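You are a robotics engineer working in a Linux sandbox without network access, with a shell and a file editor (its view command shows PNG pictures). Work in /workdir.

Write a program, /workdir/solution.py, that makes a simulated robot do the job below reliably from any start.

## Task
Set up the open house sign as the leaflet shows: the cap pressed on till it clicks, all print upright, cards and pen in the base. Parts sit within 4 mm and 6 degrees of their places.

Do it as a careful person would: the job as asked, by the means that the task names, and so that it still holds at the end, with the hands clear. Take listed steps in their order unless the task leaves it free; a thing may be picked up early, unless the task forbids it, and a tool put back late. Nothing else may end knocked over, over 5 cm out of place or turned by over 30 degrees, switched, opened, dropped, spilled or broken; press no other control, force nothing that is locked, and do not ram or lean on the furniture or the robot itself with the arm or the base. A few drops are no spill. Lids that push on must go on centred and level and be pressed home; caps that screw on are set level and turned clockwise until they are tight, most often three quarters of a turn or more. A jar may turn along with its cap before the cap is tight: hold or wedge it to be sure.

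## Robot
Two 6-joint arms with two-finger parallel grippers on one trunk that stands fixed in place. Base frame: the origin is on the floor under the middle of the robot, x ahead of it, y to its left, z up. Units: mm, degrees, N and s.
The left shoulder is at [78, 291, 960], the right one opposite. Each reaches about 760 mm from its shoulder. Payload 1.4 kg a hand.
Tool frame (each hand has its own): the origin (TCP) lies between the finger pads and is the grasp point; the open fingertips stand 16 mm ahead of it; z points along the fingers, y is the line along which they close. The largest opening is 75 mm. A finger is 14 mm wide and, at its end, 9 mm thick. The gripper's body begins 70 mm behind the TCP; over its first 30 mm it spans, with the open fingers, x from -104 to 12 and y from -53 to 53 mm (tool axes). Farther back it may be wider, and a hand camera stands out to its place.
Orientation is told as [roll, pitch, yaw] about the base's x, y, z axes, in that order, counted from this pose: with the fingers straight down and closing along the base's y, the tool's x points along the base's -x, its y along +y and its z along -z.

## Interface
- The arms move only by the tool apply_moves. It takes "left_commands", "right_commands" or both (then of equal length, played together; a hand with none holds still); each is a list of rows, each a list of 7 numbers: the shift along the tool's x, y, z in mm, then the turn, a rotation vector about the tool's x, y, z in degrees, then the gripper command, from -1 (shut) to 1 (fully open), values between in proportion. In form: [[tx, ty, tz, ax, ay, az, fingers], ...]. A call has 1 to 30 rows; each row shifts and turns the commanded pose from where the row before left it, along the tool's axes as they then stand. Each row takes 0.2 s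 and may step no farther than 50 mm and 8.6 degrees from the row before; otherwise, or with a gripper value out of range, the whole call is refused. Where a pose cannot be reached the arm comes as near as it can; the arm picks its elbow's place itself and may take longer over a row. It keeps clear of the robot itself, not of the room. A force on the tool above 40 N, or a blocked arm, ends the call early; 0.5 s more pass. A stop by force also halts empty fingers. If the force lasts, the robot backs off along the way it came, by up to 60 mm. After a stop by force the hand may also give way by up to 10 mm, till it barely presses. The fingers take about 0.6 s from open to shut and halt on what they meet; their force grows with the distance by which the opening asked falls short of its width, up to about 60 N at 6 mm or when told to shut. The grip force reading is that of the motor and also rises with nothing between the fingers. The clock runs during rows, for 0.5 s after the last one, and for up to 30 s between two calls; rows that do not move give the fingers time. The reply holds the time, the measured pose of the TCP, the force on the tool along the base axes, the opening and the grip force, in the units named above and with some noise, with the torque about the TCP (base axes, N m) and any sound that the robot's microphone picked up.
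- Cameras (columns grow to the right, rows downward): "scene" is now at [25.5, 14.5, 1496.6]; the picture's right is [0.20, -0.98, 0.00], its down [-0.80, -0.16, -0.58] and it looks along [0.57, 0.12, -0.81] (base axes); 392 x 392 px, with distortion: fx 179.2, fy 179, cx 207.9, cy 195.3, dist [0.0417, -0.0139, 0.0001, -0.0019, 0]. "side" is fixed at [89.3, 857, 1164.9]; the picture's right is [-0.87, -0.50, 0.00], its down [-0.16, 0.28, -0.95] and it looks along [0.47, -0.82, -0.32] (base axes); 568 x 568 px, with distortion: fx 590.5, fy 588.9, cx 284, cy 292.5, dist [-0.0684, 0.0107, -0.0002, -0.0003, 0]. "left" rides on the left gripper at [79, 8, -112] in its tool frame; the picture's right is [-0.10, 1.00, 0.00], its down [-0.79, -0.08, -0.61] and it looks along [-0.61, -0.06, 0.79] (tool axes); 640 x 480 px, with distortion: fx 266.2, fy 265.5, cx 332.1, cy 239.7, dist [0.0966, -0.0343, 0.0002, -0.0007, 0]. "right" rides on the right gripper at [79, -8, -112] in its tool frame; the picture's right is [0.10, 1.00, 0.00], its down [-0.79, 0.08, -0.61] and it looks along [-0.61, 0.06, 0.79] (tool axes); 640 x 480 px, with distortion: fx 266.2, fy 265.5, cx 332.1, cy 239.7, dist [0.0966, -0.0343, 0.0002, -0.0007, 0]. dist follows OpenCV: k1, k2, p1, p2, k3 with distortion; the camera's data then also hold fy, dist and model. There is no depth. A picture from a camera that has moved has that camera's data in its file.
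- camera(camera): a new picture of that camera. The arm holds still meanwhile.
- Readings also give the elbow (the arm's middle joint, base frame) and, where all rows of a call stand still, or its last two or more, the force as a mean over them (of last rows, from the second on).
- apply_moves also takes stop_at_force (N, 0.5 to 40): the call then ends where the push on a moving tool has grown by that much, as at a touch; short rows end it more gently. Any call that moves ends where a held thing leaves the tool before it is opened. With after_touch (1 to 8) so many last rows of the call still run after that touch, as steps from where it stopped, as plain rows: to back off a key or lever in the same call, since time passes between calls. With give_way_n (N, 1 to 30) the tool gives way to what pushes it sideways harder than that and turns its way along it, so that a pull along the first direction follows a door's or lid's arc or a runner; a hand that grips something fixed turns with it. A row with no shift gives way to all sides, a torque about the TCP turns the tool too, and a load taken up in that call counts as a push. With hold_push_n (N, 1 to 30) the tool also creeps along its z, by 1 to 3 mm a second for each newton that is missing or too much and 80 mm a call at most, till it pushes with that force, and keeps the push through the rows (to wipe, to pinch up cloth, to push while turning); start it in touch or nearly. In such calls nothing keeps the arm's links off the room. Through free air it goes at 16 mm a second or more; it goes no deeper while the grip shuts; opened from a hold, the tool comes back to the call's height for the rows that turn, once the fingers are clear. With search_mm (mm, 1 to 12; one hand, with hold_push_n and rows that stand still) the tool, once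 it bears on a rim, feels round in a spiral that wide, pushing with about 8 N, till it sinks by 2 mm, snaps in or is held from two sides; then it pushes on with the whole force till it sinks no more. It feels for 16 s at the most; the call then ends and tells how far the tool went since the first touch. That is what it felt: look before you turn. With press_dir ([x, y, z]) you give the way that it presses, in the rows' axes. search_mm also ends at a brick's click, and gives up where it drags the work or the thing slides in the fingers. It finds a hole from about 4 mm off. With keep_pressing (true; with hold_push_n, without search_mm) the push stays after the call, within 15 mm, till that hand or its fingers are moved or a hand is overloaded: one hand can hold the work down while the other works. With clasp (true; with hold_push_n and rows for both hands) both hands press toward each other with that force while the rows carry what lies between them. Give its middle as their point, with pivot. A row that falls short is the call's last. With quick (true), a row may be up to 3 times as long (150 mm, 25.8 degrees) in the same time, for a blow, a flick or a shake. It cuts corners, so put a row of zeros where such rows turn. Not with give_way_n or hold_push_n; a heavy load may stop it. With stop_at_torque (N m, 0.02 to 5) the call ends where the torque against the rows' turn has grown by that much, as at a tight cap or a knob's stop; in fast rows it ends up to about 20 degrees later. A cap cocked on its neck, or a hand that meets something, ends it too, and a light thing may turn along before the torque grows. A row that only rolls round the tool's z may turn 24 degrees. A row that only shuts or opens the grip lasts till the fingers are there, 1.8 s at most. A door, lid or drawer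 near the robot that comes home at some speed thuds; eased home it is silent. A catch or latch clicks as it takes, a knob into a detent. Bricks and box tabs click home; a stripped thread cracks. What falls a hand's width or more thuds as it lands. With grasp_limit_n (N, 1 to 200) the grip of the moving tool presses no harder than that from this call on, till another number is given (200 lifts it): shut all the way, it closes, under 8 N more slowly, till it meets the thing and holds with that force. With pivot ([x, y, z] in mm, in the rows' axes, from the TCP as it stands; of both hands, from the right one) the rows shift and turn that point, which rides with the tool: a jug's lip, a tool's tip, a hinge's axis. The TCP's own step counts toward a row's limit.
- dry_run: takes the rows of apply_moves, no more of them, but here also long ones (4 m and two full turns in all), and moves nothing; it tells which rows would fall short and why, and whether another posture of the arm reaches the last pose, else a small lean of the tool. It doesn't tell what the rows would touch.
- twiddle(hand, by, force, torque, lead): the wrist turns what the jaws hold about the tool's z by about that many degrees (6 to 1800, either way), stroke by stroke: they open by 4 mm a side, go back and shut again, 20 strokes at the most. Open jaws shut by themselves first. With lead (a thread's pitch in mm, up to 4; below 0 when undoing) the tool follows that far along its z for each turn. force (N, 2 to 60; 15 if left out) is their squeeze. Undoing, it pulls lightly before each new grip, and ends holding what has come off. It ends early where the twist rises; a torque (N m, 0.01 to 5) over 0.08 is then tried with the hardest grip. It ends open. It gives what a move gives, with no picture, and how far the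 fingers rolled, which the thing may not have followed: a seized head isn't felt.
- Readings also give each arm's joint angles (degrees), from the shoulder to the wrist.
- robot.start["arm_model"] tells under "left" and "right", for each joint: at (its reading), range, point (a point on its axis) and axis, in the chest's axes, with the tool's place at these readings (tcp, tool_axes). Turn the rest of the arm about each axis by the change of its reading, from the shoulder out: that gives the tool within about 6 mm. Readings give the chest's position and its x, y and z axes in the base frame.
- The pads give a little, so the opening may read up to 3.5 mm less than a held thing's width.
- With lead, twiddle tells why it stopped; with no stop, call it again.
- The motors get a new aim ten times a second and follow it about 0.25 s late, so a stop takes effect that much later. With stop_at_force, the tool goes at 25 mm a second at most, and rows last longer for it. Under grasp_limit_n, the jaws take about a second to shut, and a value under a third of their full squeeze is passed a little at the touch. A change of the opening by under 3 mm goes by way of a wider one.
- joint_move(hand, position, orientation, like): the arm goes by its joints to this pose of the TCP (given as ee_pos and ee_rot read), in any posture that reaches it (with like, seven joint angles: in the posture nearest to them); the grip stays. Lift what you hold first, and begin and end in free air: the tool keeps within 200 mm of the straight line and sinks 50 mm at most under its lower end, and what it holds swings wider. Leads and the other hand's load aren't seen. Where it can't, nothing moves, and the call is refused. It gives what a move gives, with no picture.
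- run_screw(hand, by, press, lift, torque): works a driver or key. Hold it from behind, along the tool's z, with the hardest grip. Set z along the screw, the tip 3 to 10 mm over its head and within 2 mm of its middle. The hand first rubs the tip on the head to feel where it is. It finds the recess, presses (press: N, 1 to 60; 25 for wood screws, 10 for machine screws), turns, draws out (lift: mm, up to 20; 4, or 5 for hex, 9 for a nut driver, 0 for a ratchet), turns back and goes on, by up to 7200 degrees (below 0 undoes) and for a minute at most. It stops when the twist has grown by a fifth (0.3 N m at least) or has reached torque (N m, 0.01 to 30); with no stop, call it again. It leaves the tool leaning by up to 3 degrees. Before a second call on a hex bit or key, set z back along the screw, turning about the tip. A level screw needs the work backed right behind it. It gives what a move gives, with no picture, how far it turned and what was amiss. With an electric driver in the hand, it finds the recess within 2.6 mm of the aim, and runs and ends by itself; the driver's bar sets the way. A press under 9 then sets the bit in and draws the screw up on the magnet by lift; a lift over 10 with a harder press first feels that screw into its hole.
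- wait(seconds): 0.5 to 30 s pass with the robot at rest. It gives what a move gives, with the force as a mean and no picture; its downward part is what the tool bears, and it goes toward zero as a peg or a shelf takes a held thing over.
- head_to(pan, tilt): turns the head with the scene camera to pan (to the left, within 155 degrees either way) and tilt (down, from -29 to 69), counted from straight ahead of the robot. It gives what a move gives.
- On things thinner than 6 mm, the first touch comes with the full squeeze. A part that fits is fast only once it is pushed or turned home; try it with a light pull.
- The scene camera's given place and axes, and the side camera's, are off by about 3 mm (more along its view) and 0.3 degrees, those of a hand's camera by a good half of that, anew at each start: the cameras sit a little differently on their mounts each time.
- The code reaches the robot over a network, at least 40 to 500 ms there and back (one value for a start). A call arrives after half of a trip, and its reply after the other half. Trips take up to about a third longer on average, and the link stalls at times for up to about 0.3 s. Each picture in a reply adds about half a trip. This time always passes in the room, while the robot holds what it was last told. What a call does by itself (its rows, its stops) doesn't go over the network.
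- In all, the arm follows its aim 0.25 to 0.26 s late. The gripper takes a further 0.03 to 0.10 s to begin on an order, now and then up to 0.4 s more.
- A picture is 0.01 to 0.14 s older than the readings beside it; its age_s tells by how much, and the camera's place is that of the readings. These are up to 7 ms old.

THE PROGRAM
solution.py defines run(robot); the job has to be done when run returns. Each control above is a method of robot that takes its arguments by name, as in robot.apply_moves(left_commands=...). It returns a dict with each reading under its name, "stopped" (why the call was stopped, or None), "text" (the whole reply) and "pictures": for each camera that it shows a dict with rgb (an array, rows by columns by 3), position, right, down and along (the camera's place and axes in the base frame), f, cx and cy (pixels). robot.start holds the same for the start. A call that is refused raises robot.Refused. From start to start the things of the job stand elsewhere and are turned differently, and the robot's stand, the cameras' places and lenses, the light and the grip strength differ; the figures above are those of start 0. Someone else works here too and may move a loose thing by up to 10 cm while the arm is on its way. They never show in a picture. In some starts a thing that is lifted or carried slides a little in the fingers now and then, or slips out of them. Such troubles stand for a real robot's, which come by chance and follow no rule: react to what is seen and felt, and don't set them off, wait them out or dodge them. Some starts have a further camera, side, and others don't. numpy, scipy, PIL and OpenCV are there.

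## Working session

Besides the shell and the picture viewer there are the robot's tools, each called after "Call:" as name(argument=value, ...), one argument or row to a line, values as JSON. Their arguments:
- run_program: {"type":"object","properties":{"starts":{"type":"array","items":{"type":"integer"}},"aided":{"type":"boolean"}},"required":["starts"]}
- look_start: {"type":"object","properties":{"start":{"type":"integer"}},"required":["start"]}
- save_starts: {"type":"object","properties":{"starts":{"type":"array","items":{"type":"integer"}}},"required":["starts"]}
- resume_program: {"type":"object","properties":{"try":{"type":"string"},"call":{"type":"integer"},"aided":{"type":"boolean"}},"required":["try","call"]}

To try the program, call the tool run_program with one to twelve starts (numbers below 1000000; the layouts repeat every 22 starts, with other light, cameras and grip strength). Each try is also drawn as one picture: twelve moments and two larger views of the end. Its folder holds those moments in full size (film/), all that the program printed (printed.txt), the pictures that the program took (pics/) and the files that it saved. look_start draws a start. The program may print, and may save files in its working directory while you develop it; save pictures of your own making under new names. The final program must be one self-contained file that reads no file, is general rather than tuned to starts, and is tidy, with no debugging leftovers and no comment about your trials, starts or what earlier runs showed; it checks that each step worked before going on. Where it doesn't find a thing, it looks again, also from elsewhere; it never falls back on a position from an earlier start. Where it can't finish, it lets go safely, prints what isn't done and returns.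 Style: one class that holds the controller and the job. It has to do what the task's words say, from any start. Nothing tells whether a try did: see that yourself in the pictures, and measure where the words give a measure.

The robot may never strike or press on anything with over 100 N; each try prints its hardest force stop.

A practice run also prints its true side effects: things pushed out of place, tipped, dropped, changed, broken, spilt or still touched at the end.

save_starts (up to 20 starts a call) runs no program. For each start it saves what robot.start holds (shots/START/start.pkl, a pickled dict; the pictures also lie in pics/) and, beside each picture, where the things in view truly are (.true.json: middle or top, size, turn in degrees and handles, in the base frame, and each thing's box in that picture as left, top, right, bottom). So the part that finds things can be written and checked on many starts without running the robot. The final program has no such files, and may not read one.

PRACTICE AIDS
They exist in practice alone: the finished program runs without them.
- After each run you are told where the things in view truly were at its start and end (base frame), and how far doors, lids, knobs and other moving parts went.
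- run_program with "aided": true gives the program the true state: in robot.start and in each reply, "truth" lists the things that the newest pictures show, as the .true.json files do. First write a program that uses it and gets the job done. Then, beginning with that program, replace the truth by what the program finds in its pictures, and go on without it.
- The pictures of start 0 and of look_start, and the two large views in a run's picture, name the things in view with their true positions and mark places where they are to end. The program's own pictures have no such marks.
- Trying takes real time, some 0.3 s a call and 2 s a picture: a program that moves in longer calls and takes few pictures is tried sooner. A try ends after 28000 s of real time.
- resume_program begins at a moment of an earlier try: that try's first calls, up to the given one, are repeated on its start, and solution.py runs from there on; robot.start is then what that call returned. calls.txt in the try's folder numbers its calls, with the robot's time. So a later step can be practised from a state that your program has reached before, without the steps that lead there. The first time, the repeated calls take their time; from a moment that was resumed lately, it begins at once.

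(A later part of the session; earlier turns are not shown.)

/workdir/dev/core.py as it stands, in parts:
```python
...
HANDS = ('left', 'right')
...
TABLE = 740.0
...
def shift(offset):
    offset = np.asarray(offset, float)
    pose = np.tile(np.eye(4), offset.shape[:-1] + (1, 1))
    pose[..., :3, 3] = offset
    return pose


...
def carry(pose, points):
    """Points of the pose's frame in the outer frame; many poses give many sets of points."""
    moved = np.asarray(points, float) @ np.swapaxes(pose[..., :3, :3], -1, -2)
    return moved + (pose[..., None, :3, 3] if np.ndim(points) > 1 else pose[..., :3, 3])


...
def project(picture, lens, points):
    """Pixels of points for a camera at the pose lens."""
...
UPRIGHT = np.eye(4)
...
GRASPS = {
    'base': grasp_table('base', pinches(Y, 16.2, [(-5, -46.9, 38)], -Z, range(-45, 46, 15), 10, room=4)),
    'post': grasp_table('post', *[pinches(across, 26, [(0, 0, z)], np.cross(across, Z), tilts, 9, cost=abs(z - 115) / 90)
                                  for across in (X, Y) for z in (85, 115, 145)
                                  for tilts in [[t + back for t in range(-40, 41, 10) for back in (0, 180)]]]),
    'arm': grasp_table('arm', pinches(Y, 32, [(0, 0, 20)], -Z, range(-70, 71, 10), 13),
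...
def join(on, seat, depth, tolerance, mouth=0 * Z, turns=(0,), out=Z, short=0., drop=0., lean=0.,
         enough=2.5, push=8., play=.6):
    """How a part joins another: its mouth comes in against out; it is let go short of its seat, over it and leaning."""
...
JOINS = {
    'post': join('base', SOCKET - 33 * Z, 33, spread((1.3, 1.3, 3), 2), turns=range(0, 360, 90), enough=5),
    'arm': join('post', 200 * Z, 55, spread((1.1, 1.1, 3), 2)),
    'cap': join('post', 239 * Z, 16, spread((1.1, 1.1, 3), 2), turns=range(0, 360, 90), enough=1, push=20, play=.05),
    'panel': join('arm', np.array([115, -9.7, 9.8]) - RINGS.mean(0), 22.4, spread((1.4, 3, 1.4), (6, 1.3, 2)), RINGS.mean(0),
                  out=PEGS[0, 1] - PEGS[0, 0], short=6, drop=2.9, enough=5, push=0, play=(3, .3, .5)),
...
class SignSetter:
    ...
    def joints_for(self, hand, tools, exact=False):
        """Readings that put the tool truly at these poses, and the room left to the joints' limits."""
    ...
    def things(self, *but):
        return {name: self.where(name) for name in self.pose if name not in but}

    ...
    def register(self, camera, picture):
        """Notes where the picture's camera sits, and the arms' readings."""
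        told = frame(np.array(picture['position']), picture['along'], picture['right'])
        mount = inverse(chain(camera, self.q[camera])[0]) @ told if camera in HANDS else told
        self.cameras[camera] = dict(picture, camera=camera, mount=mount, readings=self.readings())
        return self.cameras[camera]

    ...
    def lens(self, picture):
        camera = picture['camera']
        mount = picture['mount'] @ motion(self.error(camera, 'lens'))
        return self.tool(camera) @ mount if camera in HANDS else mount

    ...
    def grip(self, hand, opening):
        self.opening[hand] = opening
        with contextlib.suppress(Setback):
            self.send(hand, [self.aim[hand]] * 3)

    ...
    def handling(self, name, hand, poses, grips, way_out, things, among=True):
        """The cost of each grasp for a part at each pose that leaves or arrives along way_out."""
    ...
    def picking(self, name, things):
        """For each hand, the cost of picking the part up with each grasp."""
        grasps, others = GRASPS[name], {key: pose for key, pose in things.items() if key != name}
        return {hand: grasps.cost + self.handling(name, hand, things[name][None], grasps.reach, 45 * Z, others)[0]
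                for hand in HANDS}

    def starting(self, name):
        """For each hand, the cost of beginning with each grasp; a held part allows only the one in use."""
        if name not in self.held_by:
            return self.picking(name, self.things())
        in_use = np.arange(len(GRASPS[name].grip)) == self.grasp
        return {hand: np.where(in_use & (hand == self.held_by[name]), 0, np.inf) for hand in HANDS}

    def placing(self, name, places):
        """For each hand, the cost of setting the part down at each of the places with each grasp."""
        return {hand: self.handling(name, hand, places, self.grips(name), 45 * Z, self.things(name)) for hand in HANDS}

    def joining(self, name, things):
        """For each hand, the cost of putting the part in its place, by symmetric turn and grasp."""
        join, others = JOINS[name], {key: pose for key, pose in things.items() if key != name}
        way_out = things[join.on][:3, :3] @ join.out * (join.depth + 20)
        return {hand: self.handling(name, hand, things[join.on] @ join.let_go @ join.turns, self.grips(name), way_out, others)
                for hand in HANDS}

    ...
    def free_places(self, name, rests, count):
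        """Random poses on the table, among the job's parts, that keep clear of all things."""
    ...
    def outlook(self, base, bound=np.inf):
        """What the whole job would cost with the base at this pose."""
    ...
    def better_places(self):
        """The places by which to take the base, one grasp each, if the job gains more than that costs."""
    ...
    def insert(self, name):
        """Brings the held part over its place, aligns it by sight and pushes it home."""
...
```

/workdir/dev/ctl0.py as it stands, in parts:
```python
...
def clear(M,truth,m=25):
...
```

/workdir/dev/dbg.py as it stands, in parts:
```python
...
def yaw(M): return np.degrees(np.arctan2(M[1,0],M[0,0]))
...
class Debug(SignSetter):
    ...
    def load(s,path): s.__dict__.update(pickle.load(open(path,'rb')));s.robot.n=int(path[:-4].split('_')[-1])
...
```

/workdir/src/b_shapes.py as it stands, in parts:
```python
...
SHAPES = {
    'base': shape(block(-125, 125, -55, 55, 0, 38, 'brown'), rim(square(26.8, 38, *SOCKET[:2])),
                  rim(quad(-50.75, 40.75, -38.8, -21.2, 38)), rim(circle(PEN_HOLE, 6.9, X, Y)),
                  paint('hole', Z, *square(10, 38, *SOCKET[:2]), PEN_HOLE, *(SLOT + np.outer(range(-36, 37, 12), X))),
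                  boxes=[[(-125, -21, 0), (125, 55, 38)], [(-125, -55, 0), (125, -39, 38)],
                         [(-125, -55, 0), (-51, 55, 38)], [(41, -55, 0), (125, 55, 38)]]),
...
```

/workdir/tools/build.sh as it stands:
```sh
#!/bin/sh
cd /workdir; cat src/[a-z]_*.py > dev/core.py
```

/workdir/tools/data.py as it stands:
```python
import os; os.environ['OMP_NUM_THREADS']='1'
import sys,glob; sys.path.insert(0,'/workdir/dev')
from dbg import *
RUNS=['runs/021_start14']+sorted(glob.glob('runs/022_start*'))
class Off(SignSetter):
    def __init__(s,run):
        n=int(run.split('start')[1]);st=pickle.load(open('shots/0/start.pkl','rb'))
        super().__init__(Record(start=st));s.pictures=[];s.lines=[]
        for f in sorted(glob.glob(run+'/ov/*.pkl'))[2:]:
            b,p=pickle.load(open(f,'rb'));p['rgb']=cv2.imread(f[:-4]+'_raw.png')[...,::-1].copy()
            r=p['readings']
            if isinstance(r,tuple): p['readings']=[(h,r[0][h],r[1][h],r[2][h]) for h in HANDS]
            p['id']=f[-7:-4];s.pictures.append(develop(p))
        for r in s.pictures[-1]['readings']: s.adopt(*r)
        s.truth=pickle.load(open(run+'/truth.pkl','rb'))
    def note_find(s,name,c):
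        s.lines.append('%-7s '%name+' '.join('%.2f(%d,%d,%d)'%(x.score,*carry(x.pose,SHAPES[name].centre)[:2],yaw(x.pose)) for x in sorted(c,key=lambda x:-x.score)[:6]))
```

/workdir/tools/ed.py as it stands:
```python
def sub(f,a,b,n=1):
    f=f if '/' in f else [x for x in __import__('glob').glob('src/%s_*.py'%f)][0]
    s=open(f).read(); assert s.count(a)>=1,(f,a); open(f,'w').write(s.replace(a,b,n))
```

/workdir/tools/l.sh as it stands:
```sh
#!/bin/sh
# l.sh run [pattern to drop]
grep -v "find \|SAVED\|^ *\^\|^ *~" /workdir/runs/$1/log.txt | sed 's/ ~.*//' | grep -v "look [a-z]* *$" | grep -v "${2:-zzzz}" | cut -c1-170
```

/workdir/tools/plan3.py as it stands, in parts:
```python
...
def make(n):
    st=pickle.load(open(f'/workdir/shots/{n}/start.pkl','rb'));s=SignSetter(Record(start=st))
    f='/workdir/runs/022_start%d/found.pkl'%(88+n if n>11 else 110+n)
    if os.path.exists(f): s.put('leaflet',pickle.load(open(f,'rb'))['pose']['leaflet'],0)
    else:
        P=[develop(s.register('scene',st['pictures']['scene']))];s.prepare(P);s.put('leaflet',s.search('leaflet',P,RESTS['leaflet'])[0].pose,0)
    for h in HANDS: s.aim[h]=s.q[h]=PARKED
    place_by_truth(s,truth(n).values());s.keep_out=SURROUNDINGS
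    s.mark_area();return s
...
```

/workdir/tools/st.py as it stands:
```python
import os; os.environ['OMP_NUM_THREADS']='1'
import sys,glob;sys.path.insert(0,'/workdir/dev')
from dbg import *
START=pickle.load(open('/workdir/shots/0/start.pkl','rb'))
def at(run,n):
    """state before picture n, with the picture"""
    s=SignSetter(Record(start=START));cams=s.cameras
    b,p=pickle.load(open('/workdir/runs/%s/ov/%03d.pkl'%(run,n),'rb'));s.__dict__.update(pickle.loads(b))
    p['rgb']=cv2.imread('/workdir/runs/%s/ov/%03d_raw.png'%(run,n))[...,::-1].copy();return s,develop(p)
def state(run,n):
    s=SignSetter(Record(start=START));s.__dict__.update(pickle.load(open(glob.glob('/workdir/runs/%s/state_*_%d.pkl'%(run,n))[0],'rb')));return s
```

View /workdir/runs/027_start115/film.png

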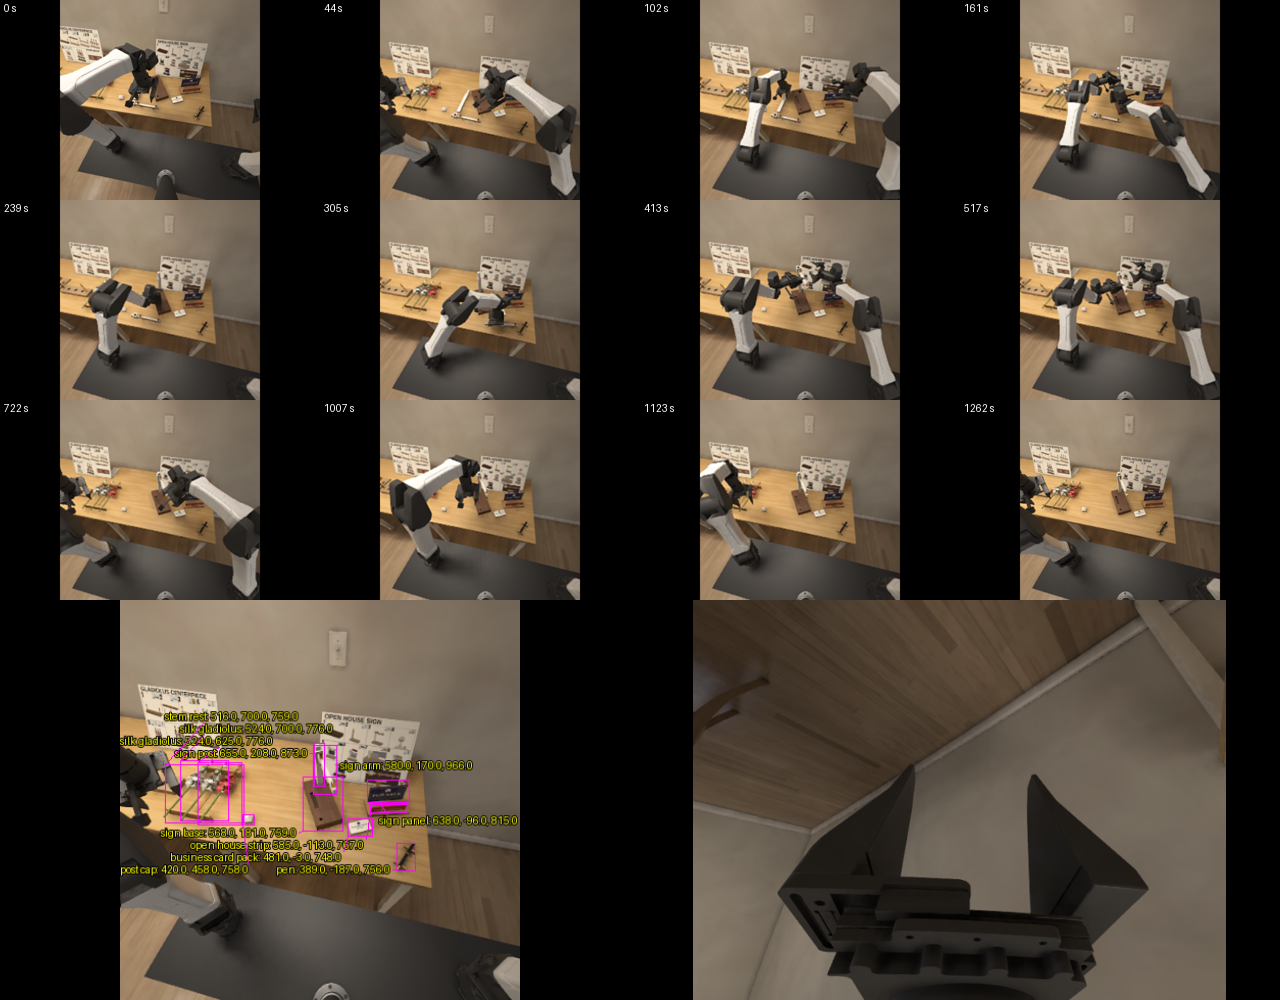

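```bash
cd /workdir; cat > /tmp/a.py <<'E'
import sys;sys.path.insert(0,'/workdir/tools')
from st import *
s=state('027_start115',25);s.just_seen=set()
P=s.free_places('base',[UPRIGHT],600)
out=[]
s.note_outlook=lambda n,d,p: out.append('%s %.0f/%.0f'%(n[:3],d,p))
print(s.outlook(s.pose['base']),out)
cost = np.hstack(list(s.placing('base', P).values())) + 1
price = (np.hstack(list(s.starting('base').values())) + cost).min(1) + 4
R=[]
for p,pr in zip(P,price):
    out.clear();o=s.outlook(p);R.append((o,pr,p[:2,3].round(),round(yaw(p)),' '.join(out)))
R.sort(key=lambda r:r[0])
for r in R[:25]: print(*r)
print(np.isfinite(price).sum())
E
python /tmp/a.py
```

```text
inf ['pos 9/11', 'arm inf/11', 'cap inf/12', 'pan 5/10', 'str inf/15', 'car inf/inf', 'pen 3/10']
56.49856157503491 inf [552. 185.] -28 pos inf/11 arm 4/11 cap 2/10 pan 3/10 str 3/11 car inf/30 pen 3/10
57.89673711080472 inf [552. 184.] -10 pos inf/11 arm 4/11 cap 2/10 pan 3/10 str 3/11 car inf/31 pen 3/10
58.0040399294012 inf [574. 194.] -13 pos inf/11 arm 4/11 cap 2/10 pan 4/11 str 3/11 car inf/30 pen 4/10
58.72336016738286 inf [558. 147.] -32 pos inf/11 arm 4/11 cap 2/10 pan 3/10 str 6/13 car inf/30 pen 3/10
58.83610847538245 inf [568. 145.] -24 pos inf/11 arm 4/11 cap 2/10 pan 3/10 str 6/13 car inf/30 pen 3/10
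59.05020548978589 inf [580. 177.] -10 pos inf/11 arm 4/11 cap 2/10 pan 4/11 str 4/11 car inf/31 pen 4/10
59.09852417460642 inf [575. 131.] -31 pos inf/11 arm 5/11 cap 2/10 pan 3/10 str 6/13 car inf/30 pen 3/10
59.49546524913946 inf [577. 141.] -33 pos inf/11 arm 5/11 cap 2/10 pan 3/10 str 6/13 car inf/30 pen 3/10
59.50640533338542 inf [547. 161.] -40 pos inf/11 arm 5/11 cap 2/10 pan 3/10 str 6/13 car inf/30 pen 3/10
59.58956836356163 inf [548. 170.] -12 pos inf/11 arm 4/11 cap 2/10 pan 3/10 str 6/12 car inf/31 pen 3/10
59.67624276467598 inf [556. 138.] -15 pos inf/11 arm 4/11 cap 2/10 pan 3/10 str 6/13 car inf/31 pen 3/10
59.969233698742016 inf [565. 164.] -39 pos inf/11 arm 5/11 cap 2/10 pan 3/10 str 6/13 car inf/31 pen 3/10
60.26270529693752 inf [556. 174.] -10 pos inf/11 arm 4/11 cap 2/10 pan 3/10 str 6/12 car inf/31 pen 3/10
60.444517879509625 inf [558. 171.] -9 pos inf/11 arm 4/11 cap 2/10 pan 3/10 str 6/12 car inf/31 pen 3/10
60.490312097668514 inf [555. 175.] -7 pos inf/11 arm 4/11 cap 2/10 pan 3/11 str 6/12 car inf/31 pen 3/10
60.61249375943055 inf [543. 115.] -12 pos inf/11 arm 4/11 cap 2/10 pan 3/10 str 6/14 car inf/31 pen 3/10
60.9632960277437 inf [560. 201.] -4 pos inf/11 arm 4/11 cap 2/10 pan 4/11 str 3/11 car inf/30 pen 6/10
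62.2693186167172 inf [546. 183.] 5 pos inf/11 arm 4/11 cap 2/10 pan 4/11 str 6/12 car inf/31 pen 4/11
62.36813316659472 inf [549. 124.] -5 pos inf/11 arm 4/11 cap 2/10 pan 3/11 str 7/15 car inf/32 pen 3/10
62.43095792573541 inf [563. 155.] -43 pos inf/11 arm 5/11 cap 2/10 pan 3/10 str 6/13 car inf/33 pen 3/10
62.8640936404357 inf [544. 156.] 7 pos inf/11 arm 4/11 cap 2/10 pan 4/11 str 6/14 car inf/32 pen 3/10
63.52032493442925 inf [554. 184.] 5 pos inf/11 arm 4/11 cap 2/10 pan 5/11 str 6/12 car inf/31 pen 4/11
63.713375557999996 inf [549. 176.] 8 pos inf/11 arm 4/11 cap 2/10 pan 5/12 str 6/12 car inf/32 pen 4/11
66.1447589376101 inf [568. 142.] 10 pos inf/11 arm 4/11 cap 2/10 pan 6/12 str 7/15 car inf/32 pen 4/11
66.15959105776145 inf [559. 215.] 0 pos inf/11 arm 4/11 cap 2/10 pan 5/12 str 3/11 car inf/30 pen inf/11
61
```

```bash
cd /workdir; cat > /tmp/e.py <<'E'
import sys;sys.path.insert(0,'tools')
from ed import sub
sub('f','''        grasps, others = GRASPS[name], {key: pose for key, pose in things.items() if key != name}
        return {hand: grasps.cost + self.handling(name, hand, things[name][None], grasps.reach, 45 * Z, others)[0]
                for hand in HANDS}''','''        grasps, others = GRASPS[name], {key: pose for key, pose in things.items() if key != name}
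        pose = shift(Z * max(TABLE - carry(things[name], SHAPES[name].corners)[:, 2].min(), 0)) @ things[name]
        return {hand: grasps.cost + self.handling(name, hand, pose[None], grasps.reach, 45 * Z, others)[0] for hand in HANDS}''')
E
python /tmp/e.py; sh tools/build.sh; cat > /tmp/a.py <<'E'
import sys;sys.path.insert(0,'/workdir/tools')
from st import *
s=state('027_start115',25);s.just_seen=set()
print({h:np.sort(c)[:3].round(1) for h,c in s.picking('cards',s.things()).items()})
P=s.free_places('base',[UPRIGHT],600)
cost = np.hstack(list(s.placing('base', P).values())) + 1
st=np.hstack(list(s.starting('base').values()));print(st.round(1))
for i in np.argsort([yaw(p) for p in P])[::3]: print(P[i,:2,3].round(),round(yaw(P[i])),''.join('x' if np.isfinite(c) else '.' for c in cost[i]))
print(GRASPS['base'].grip[:,:3,2].round(2),GRASPS['base'].grip[:,:3,1].round(2))
t=time.time();print([(p[:2,3],yaw(p)) for p in s.better_places()],time.time()-t)
E
python /tmp/a.py
```

```text
{'left': array([1.8, 2.3, 2.7]), 'right': array([inf, inf, inf])}
[inf inf inf inf inf inf inf 1.9 1.  0.9 inf inf inf inf inf inf inf inf inf inf]
[543. 195.] -180 .......xxx..........
[542. 161.] -175 .......xxx..........
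[561. 167.] -173 .......xxx..........
[576. 201.] -172 .......xxx..........
[574. 155.] -165 .......xxx..........
[621. 147.] -98 ....................
[642. 152.] -90 ....................
[629. 152.] -87 ....................
[612. 138.] -82 xx.x................
[566. 132.] -73 xxx.................
[571. 142.] -65 xxx.................
[563. 155.] -43 xxx.................
[577. 141.] -33 xxx.................
[552. 185.] -28 xxx.................
[574. 194.] -13 xxx.................
[580. 177.] -10 xx..................
[558. 171.] -9 .xx.................
[549. 124.] -5 xx........x.........
[560. 201.] -4 xxx.................
[552. 130.] 0 xx........x.........
[555. 204.] 1 .xx.................
[554. 184.] 5 xxx.................
[554. 208.] 6 xxx.................
[549. 176.] 8 xxx.................
[568. 142.] 10 xx..................
[558. 164.] 15 xx..................
[549. 190.] 22 xx..................
[636. 157.] 90 ....................
[619. 149.] 97 ....................
[600. 133.] 102 ....................
[547. 149.] 106 ......x..x..........
[573. 141.] 116 .........x..........
[537. 139.] 120 ........xx..........
[580. 150.] 125 .........x..........
[578. 141.] 131 ........xx..........
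[581. 147.] 136 ........xx..........
[559. 146.] 143 ........xx..........
[549. 145.] 150 ........xx..........
[535. 112.] 161 .......xxx..........
[564. 172.] 163 ........xx..........
[557. 124.] 164 ........xx..........
[551. 190.] 168 .......xxx..........
[546. 177.] 171 .......xxx..........
[544. 163.] 174 .......xxx..........
[561. 131.] 178 .......xxx..........
[558. 155.] 180 .......xxx..........
[[ 0.7  0.  -0.7]
 [ 0.5  0.  -0.9]
 [ 0.3  0.  -1. ]
 [ 0.3  0.  -1. ]
 [ 0.   0.  -1. ]
 [ 0.   0.  -1. ]
 [-0.3  0.  -1. ]
 [-0.3  0.  -1. ]
 [-0.5  0.  -0.9]
 [-0.7  0.  -0.7]] [[ 0.  1.  0.]
 [ 0.  1.  0.]
 [ 0.  1.  0.]
 [ 0. -1. -0.]
 [ 0.  1.  0.]
 [ 0. -1. -0.]
 [ 0.  1.  0.]
 [ 0. -1. -0.]
 [ 0. -1. -0.]
 [ 0. -1. -0.]]
[(array([569.3, 169.7]), np.float64(-160.0879568690034))] 8.355352640151978
```

```bash
cd /workdir; cat tools/fnd.py tools/fall.sh; ls runs | grep 022; ls runs/022_start100 | head; cat tools/rect.py | head -30
```

```text
import sys; sys.path.insert(0,'tools')
from data import *
class F(Off):
    def note_track(s,n,Q): s.q_[n]=s.q_.get(n,'')+' '+''.join('.' if q==0 else str(min(9,int(q*10))) for q in Q)
for run in [r for r in RUNS if len(sys.argv)<2 or r.split('start')[1] in sys.argv[1].split(',')]:
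    s=F(run);s.q_={};s.sc={};t=time.time()
    ok=[int(s.calibrate(c,[p for p in s.pictures if p['camera']==c])) for c in HANDS];s.track(s.pictures[-1],'base');out=[run[9:],ok,s.q_['b']]
    for n,r in list(AS_LAID_OUT.items())[1:]:
        s.prepare(s.pictures,n,*STANDS.get(n,())[:1]);m,v=s.search(n,s.pictures,[r]);s.accept(n,m,s.pictures)
        out.append('%s %d/%d'%(n[:3],100*m.score,100*v.score)+('' if m.score>max(.28,1.4*v.score) else '?'))
    for t_ in s.truth.values():
        n,M=true_pose(t_)
        M=s.pose['base']@inverse(true_pose(s.truth['base'])[1])@M if n!='base' else M;d,a=apart(s.pose[n],M,SHAPES[n].centre);a=min(a%90,-a%90) if n=='cap' else a
        if d>8 or a>3: out.append('BAD %s %.0f %.0f'%(n,d,a))
    s.prepare(s.pictures);s.keep_out,s.clutter=SURROUNDINGS,clutter_boxes(s.pictures);s.mark_area()
    print(*out,'%.0fs'%(time.time()-t),[np.r_[a[:2],b].astype(int).tolist() for a,b in s.clutter],flush=True)
    pickle.dump({k:v for k,v in s.__dict__.items() if k not in('pictures','robot','cameras')},open(run+'/found.pkl','wb'))
(python3 tools/fnd.py 14,100,101,102,103,104,105 > /tmp/f1 2>&1 & python3 tools/fnd.py 106,107,108,109,110,111 > /tmp/f2 2>&1; wait); cat /tmp/f1 /tmp/f2
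022_start100
022_start101
022_start102
022_start103
022_start104
022_start105
022_start106
022_start107
022_start108
022_start109
022_start110
022_start111
calls.txt
film.png
found.pkl
log.txt
ov
printed.txt
solution.py
state_surveyed_25.pkl
truth.pkl
import sys;sys.path.insert(0,'dev')
from vis0 import *
import pickle
def rectify(p,C,M,o,u,v,ur,vr,sc=8,gain=1):
    U,V=np.meshgrid(np.arange(ur[0],ur[1],1/sc),np.arange(vr[1],vr[0],-1/sc))
    P=np.array(o)+U[...,None]*np.array(u)+V[...,None]*np.array(v); q=project(p,C,P@M[:3,:3].T+M[:3,3]).astype(np.float32)
    im=cv2.remap(p['rgb'][...,::-1].copy(),q[...,0],q[...,1],cv2.INTER_CUBIC); im=np.clip(im*float(gain),0,255).astype(np.uint8)
    for a in range(int(np.ceil(ur[0]/5))*5,int(ur[1]),5):
        for b in range(int(np.ceil(vr[0]/5))*5,int(vr[1]),5): cv2.circle(im,(int((a-ur[0])*sc),int((vr[1]-b)*sc)),1,(0,255,0),-1)
        if a%10==0: cv2.putText(im,str(a),(int((a-ur[0])*sc)-8,12),0,.4,(255,0,0),1)
    for b in range(int(np.ceil(vr[0]/10))*10,int(vr[1]),10): cv2.putText(im,str(b),(0,int((vr[1]-b)*sc)+4),0,.4,(255,0,0),1)
    return im
def grid(t,cols):
    h=max(x.shape[0] for x in t);w=max(x.shape[1] for x in t); t=[cv2.copyMakeBorder(x,0,h-x.shape[0]+2,0,w-x.shape[1]+2,0) for x in t]
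    while len(t)%cols: t.append(t[0]*0)
    return np.vstack([np.hstack(t[i:i+cols]) for i in range(0,len(t),cols)])
if __name__=='__main__':
  S,sh=pickle.load(open('runs/007_start10/log.pkl','rb'));Cs,O=pickle.load(open('runs/007_start10/ba.pkl','rb'))
  f=lambda i,k,*a,**kw: rectify(sh[i]['pic'],Cs[i],O[k],*a,**kw)
  t=[f(i,'arm',[0,0,46],X,Y,(22,62),(-20,20)) for i in (13,18,15)]+[f(19,'arm',[0,0,46],X,Y,(168,208),(-20,20)),f(16,'arm',[0,0,46],X,Y,(168,208),(-20,20))]
  t+=[f(i,'arm',[65,0,0],Y,Z,(-35,5),(-5,35)) for i in (15,17)]+[f(i,'arm',[165,0,0],Y,Z,(-35,5),(-5,35)) for i in (16,13)]+[f(13,'arm',[0,0,14],X,Y,(45,85),(-35,5))]
  t+=[f(i,'post',[0,-13,0],X,Z,(-20,20),(-10,30)) for i in (18,)]+[f(i,'post',[0,0,0],X,-Y,(-20,20),(-20,20)) for i in (16,)]+[f(4,'post',[0,-9,0],X,Z,(-20,20),(225,265)),f(5,'post',[0,-9,0],X,Z,(-20,20),(225,265))]
  t+=[f(10,'cap',[0,0,36],X,Y,(-20,20),(-20,20))]
  t+=[f(27,'pen',[0,0,0],Z,X,(-5,35),(-20,20)),f(27,'pen',[0,0,0],Z,X,(65,105),(-20,20)),f(27,'pen',[0,0,0],Z,X,(100,140),(-20,20)),f(35,'panel',[0,0,0],X,Z,(30,70),(100,140)),f(35,'panel',[0,-2.5,0],X,Z,(50,90),(80,120))]
  cv2.imwrite('view/a.png',grid(t,5))
```

```bash
cd /workdir; cat > /tmp/a.py <<'E'
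import sys;sys.path.insert(0,'/workdir/tools')
from plan3 import *
t=[]
for n in range(22):
    st=pickle.load(open(f'/workdir/shots/{n}/start.pkl','rb'));s=SignSetter(Record(start=st))
    p=s.register('scene',st['pictures']['scene']);lens=s.lens(p)
    yy,xx=np.meshgrid(np.arange(900,-600,-5.),np.arange(950,50,-5.))
    q=project(p,lens,np.dstack([xx,yy,0*xx+740])).astype(np.float32)
    im=cv2.remap(p['rgb'][...,::-1].copy(),q[...,0],q[...,1],cv2.INTER_CUBIC)
    for x in (200,250,300): im[(950-x)//5,::3]=(255,255,0)
    for y in (-300,): im[::3,(900-y)//5]=(255,255,0)
    cv2.putText(im,str(n),(4,16),0,.6,(0,0,255),2);t.append(im)
t+=[t[0]*0]*2
cv2.imwrite('view/a.png',np.vstack([np.hstack(t[i:i+4]) for i in range(0,24,4)]))
E
python /tmp/a.py; cat tools/data.py
```

```text
import os; os.environ['OMP_NUM_THREADS']='1'
import sys,glob; sys.path.insert(0,'/workdir/dev')
from dbg import *
RUNS=['runs/021_start14']+sorted(glob.glob('runs/022_start*'))
class Off(SignSetter):
    def __init__(s,run):
        n=int(run.split('start')[1]);st=pickle.load(open('shots/0/start.pkl','rb'))
        super().__init__(Record(start=st));s.pictures=[];s.lines=[]
        for f in sorted(glob.glob(run+'/ov/*.pkl'))[2:]:
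            b,p=pickle.load(open(f,'rb'));p['rgb']=cv2.imread(f[:-4]+'_raw.png')[...,::-1].copy()
            r=p['readings']
            if isinstance(r,tuple): p['readings']=[(h,r[0][h],r[1][h],r[2][h]) for h in HANDS]
            p['id']=f[-7:-4];s.pictures.append(develop(p))
        for r in s.pictures[-1]['readings']: s.adopt(*r)
        s.truth=pickle.load(open(run+'/truth.pkl','rb'))
    def note_find(s,name,c):
        s.lines.append('%-7s '%name+' '.join('%.2f(%d,%d,%d)'%(x.score,*carry(x.pose,SHAPES[name].centre)[:2],yaw(x.pose)) for x in sorted(c,key=lambda x:-x.score)[:6]))
```

View /workdir/view/a.png

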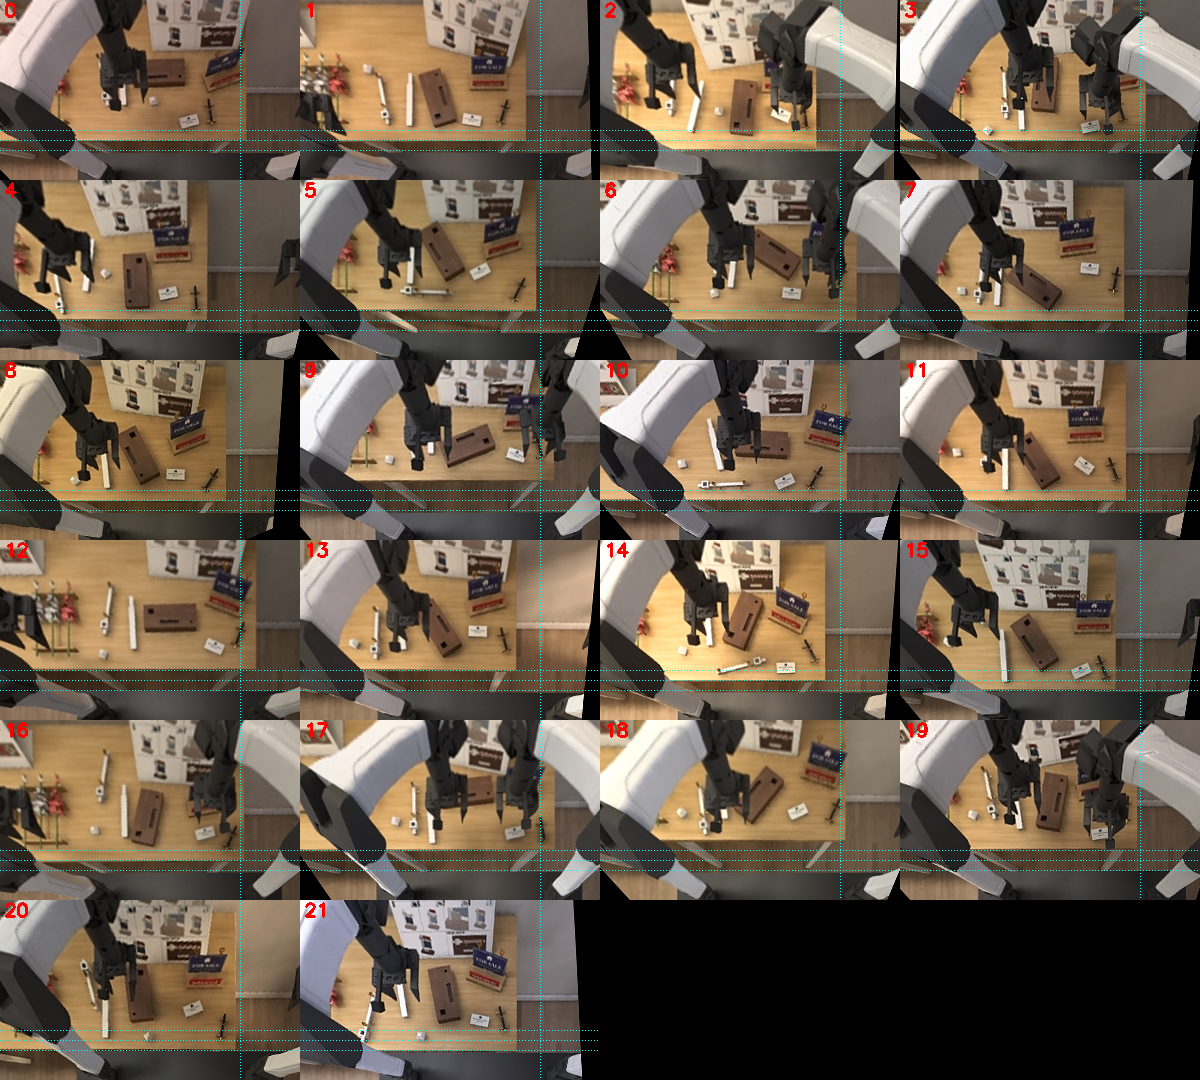

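```bash
cd /workdir; cat > /tmp/a.py <<'E'
import sys;sys.path.insert(0,'/workdir/tools')
from st import *
for n in (25,64,180):
    s=state('027_start115',n);s.just_seen=set()
    T=s.things()
    if n==25: T['post']=T['base']@JOINS['post'].seat
    if n<180: T['arm']=T['post']@JOINS['arm'].seat
    print(n,T['base'][:3,3],yaw(T['base']),carry(T['post'],239*Z))
    J=s.joining('cap',T)
    for h in HANDS:
        c=J[h];i=np.unravel_index(c.argmin(),c.shape);print(h,np.isfinite(c).sum(),c.min(),i)
    j=JOINS['cap'];tools=(T['post']@j.let_go@j.turns)[:,None]@GRASPS['cap'].grip
    S=np.stack([tools,tools@shift(-40*Z),shift(36*Z)@tools],-3)
    q,r=s.joints_for('left',S);r=r.min(-1);i=np.unravel_index(r.argmax(),r.shape);print('room',r.max(),q[i],np.sort(r.ravel())[-8:])
    print({h:(np.isfinite(c).sum(),c.min()) for h,c in s.picking('cap',T).items()})
E
python /tmp/a.py; sh tools/l.sh 027_start115 | sed -n '/DONE post/,/TAKE arm right/p' | head -40
```

```text
25 [576.4 178.2 736.4] -149.49708160932624 [670.8 205.  978.3]
left 3 2.5433099236587537 (np.int64(0), np.int64(55))
right 0 inf (np.int64(0), np.int64(0))
room 32.936631249863126 [[ 20.1  43.2  85.  -31.2 141.4   3.5]
 [ 23.8  38.1  93.6 -34.3 145.1   3.9]
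 [ 20.   40.3  81.4 -24.7 141.3   3.5]] [-7.2 -7.2  3.8  4.7 14.  18.8 19.4 32.9]
{'left': (np.int64(23), np.float64(1.3428621463647876)), 'right': (np.int64(0), np.float64(inf))}
64 [576.2 180.2 735.1] -149.67883538085127 [666.3 202.5 979.4]
left 3 2.5680021434283313 (np.int64(0), np.int64(55))
right 0 inf (np.int64(0), np.int64(0))
room 32.51718298590336 [[ 20.7  42.4  88.4 -37.6 141.7  -0.1]
 [ 24.5  37.7  96.8 -41.2 145.5  -0. ]
 [ 20.7  39.3  85.1 -31.2 141.7  -0.1]] [-3.7 -3.7  3.3  6.8  8.  18.5 23.1 32.5]
{'left': (np.int64(23), np.float64(1.343749998305573)), 'right': (np.int64(0), np.float64(inf))}
180 [573.4 177.  735.7] -151.24719643514996 [663.4 198.2 980.4]
left 2 2.6429115012861724 (np.int64(0), np.int64(53))
right 0 inf (np.int64(0), np.int64(0))
room 33.48040346558713 [[ 21.1  41.6  90.1 -39.2 140.7  -0.2]
 [ 24.9  37.   98.3 -42.8 144.5  -0.2]
 [ 21.   38.3  87.  -32.7 140.7  -0.2]] [ 1.6  1.6  1.6  6.3 10.8 17.  28.4 33.5]
{'left': (np.int64(23), np.float64(1.342170131571602)), 'right': (np.int64(0), np.float64(inf))}
[64] DONE post real 164 sim 192
[64] TAKE arm left 14
[71] tracked base 0.66 0.53
[71] SETBACK arm the base has been moved ['work', 'bring', 'bring', 'take', 'take', 'travel', 'look', 'look', 'follow_base']
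[72] grip left 68.2 -> 68.0 0.1
[73] grip right 75.0 -> 75.2 0.0
[74] watch left from [-75.4 153.  146.3] doubt 2.24
[75] look left base 0.85[ 16.1 -11.1   1.8]
[77] watch left from [-106.1  -88.6  110.5] doubt 3.18
[78] look left arm 0.80[10.  -5.6 -0.1]
[78] TAKE arm left 14
[81] look left arm 0.92[18.7 -1.4 -0.6]
[83] look left arm 0.88[18.5 -1.2 -0.8]
[85] look left arm 0.90[17.8 -0.5 -1.1]
[86] settle left 1 miss [-0.4  0.2  0.4 -0.1  0.4  0. ]
[87] grip left 0 -> 31.3 60.1
[89] look left arm 0.92[17.3 -1.5 -0.4]
[89] in hand [ 1.2  0.  -0.5  0.5 -2.  -0. ] width 31.3 lag [-0.5 -1.4 -1.1  0.9 -1.1 -0.8]
[89] LAY arm [377.7  51.9 740. ] -83
[93] look left arm 0.99[ 5.8 -4.7 -4.1]
[96] grip left 56.0 -> 56.3 0.1
[98] look left arm 0.86[ 6.2 -3.4 -0.2]
[98] TAKE arm right 19
```

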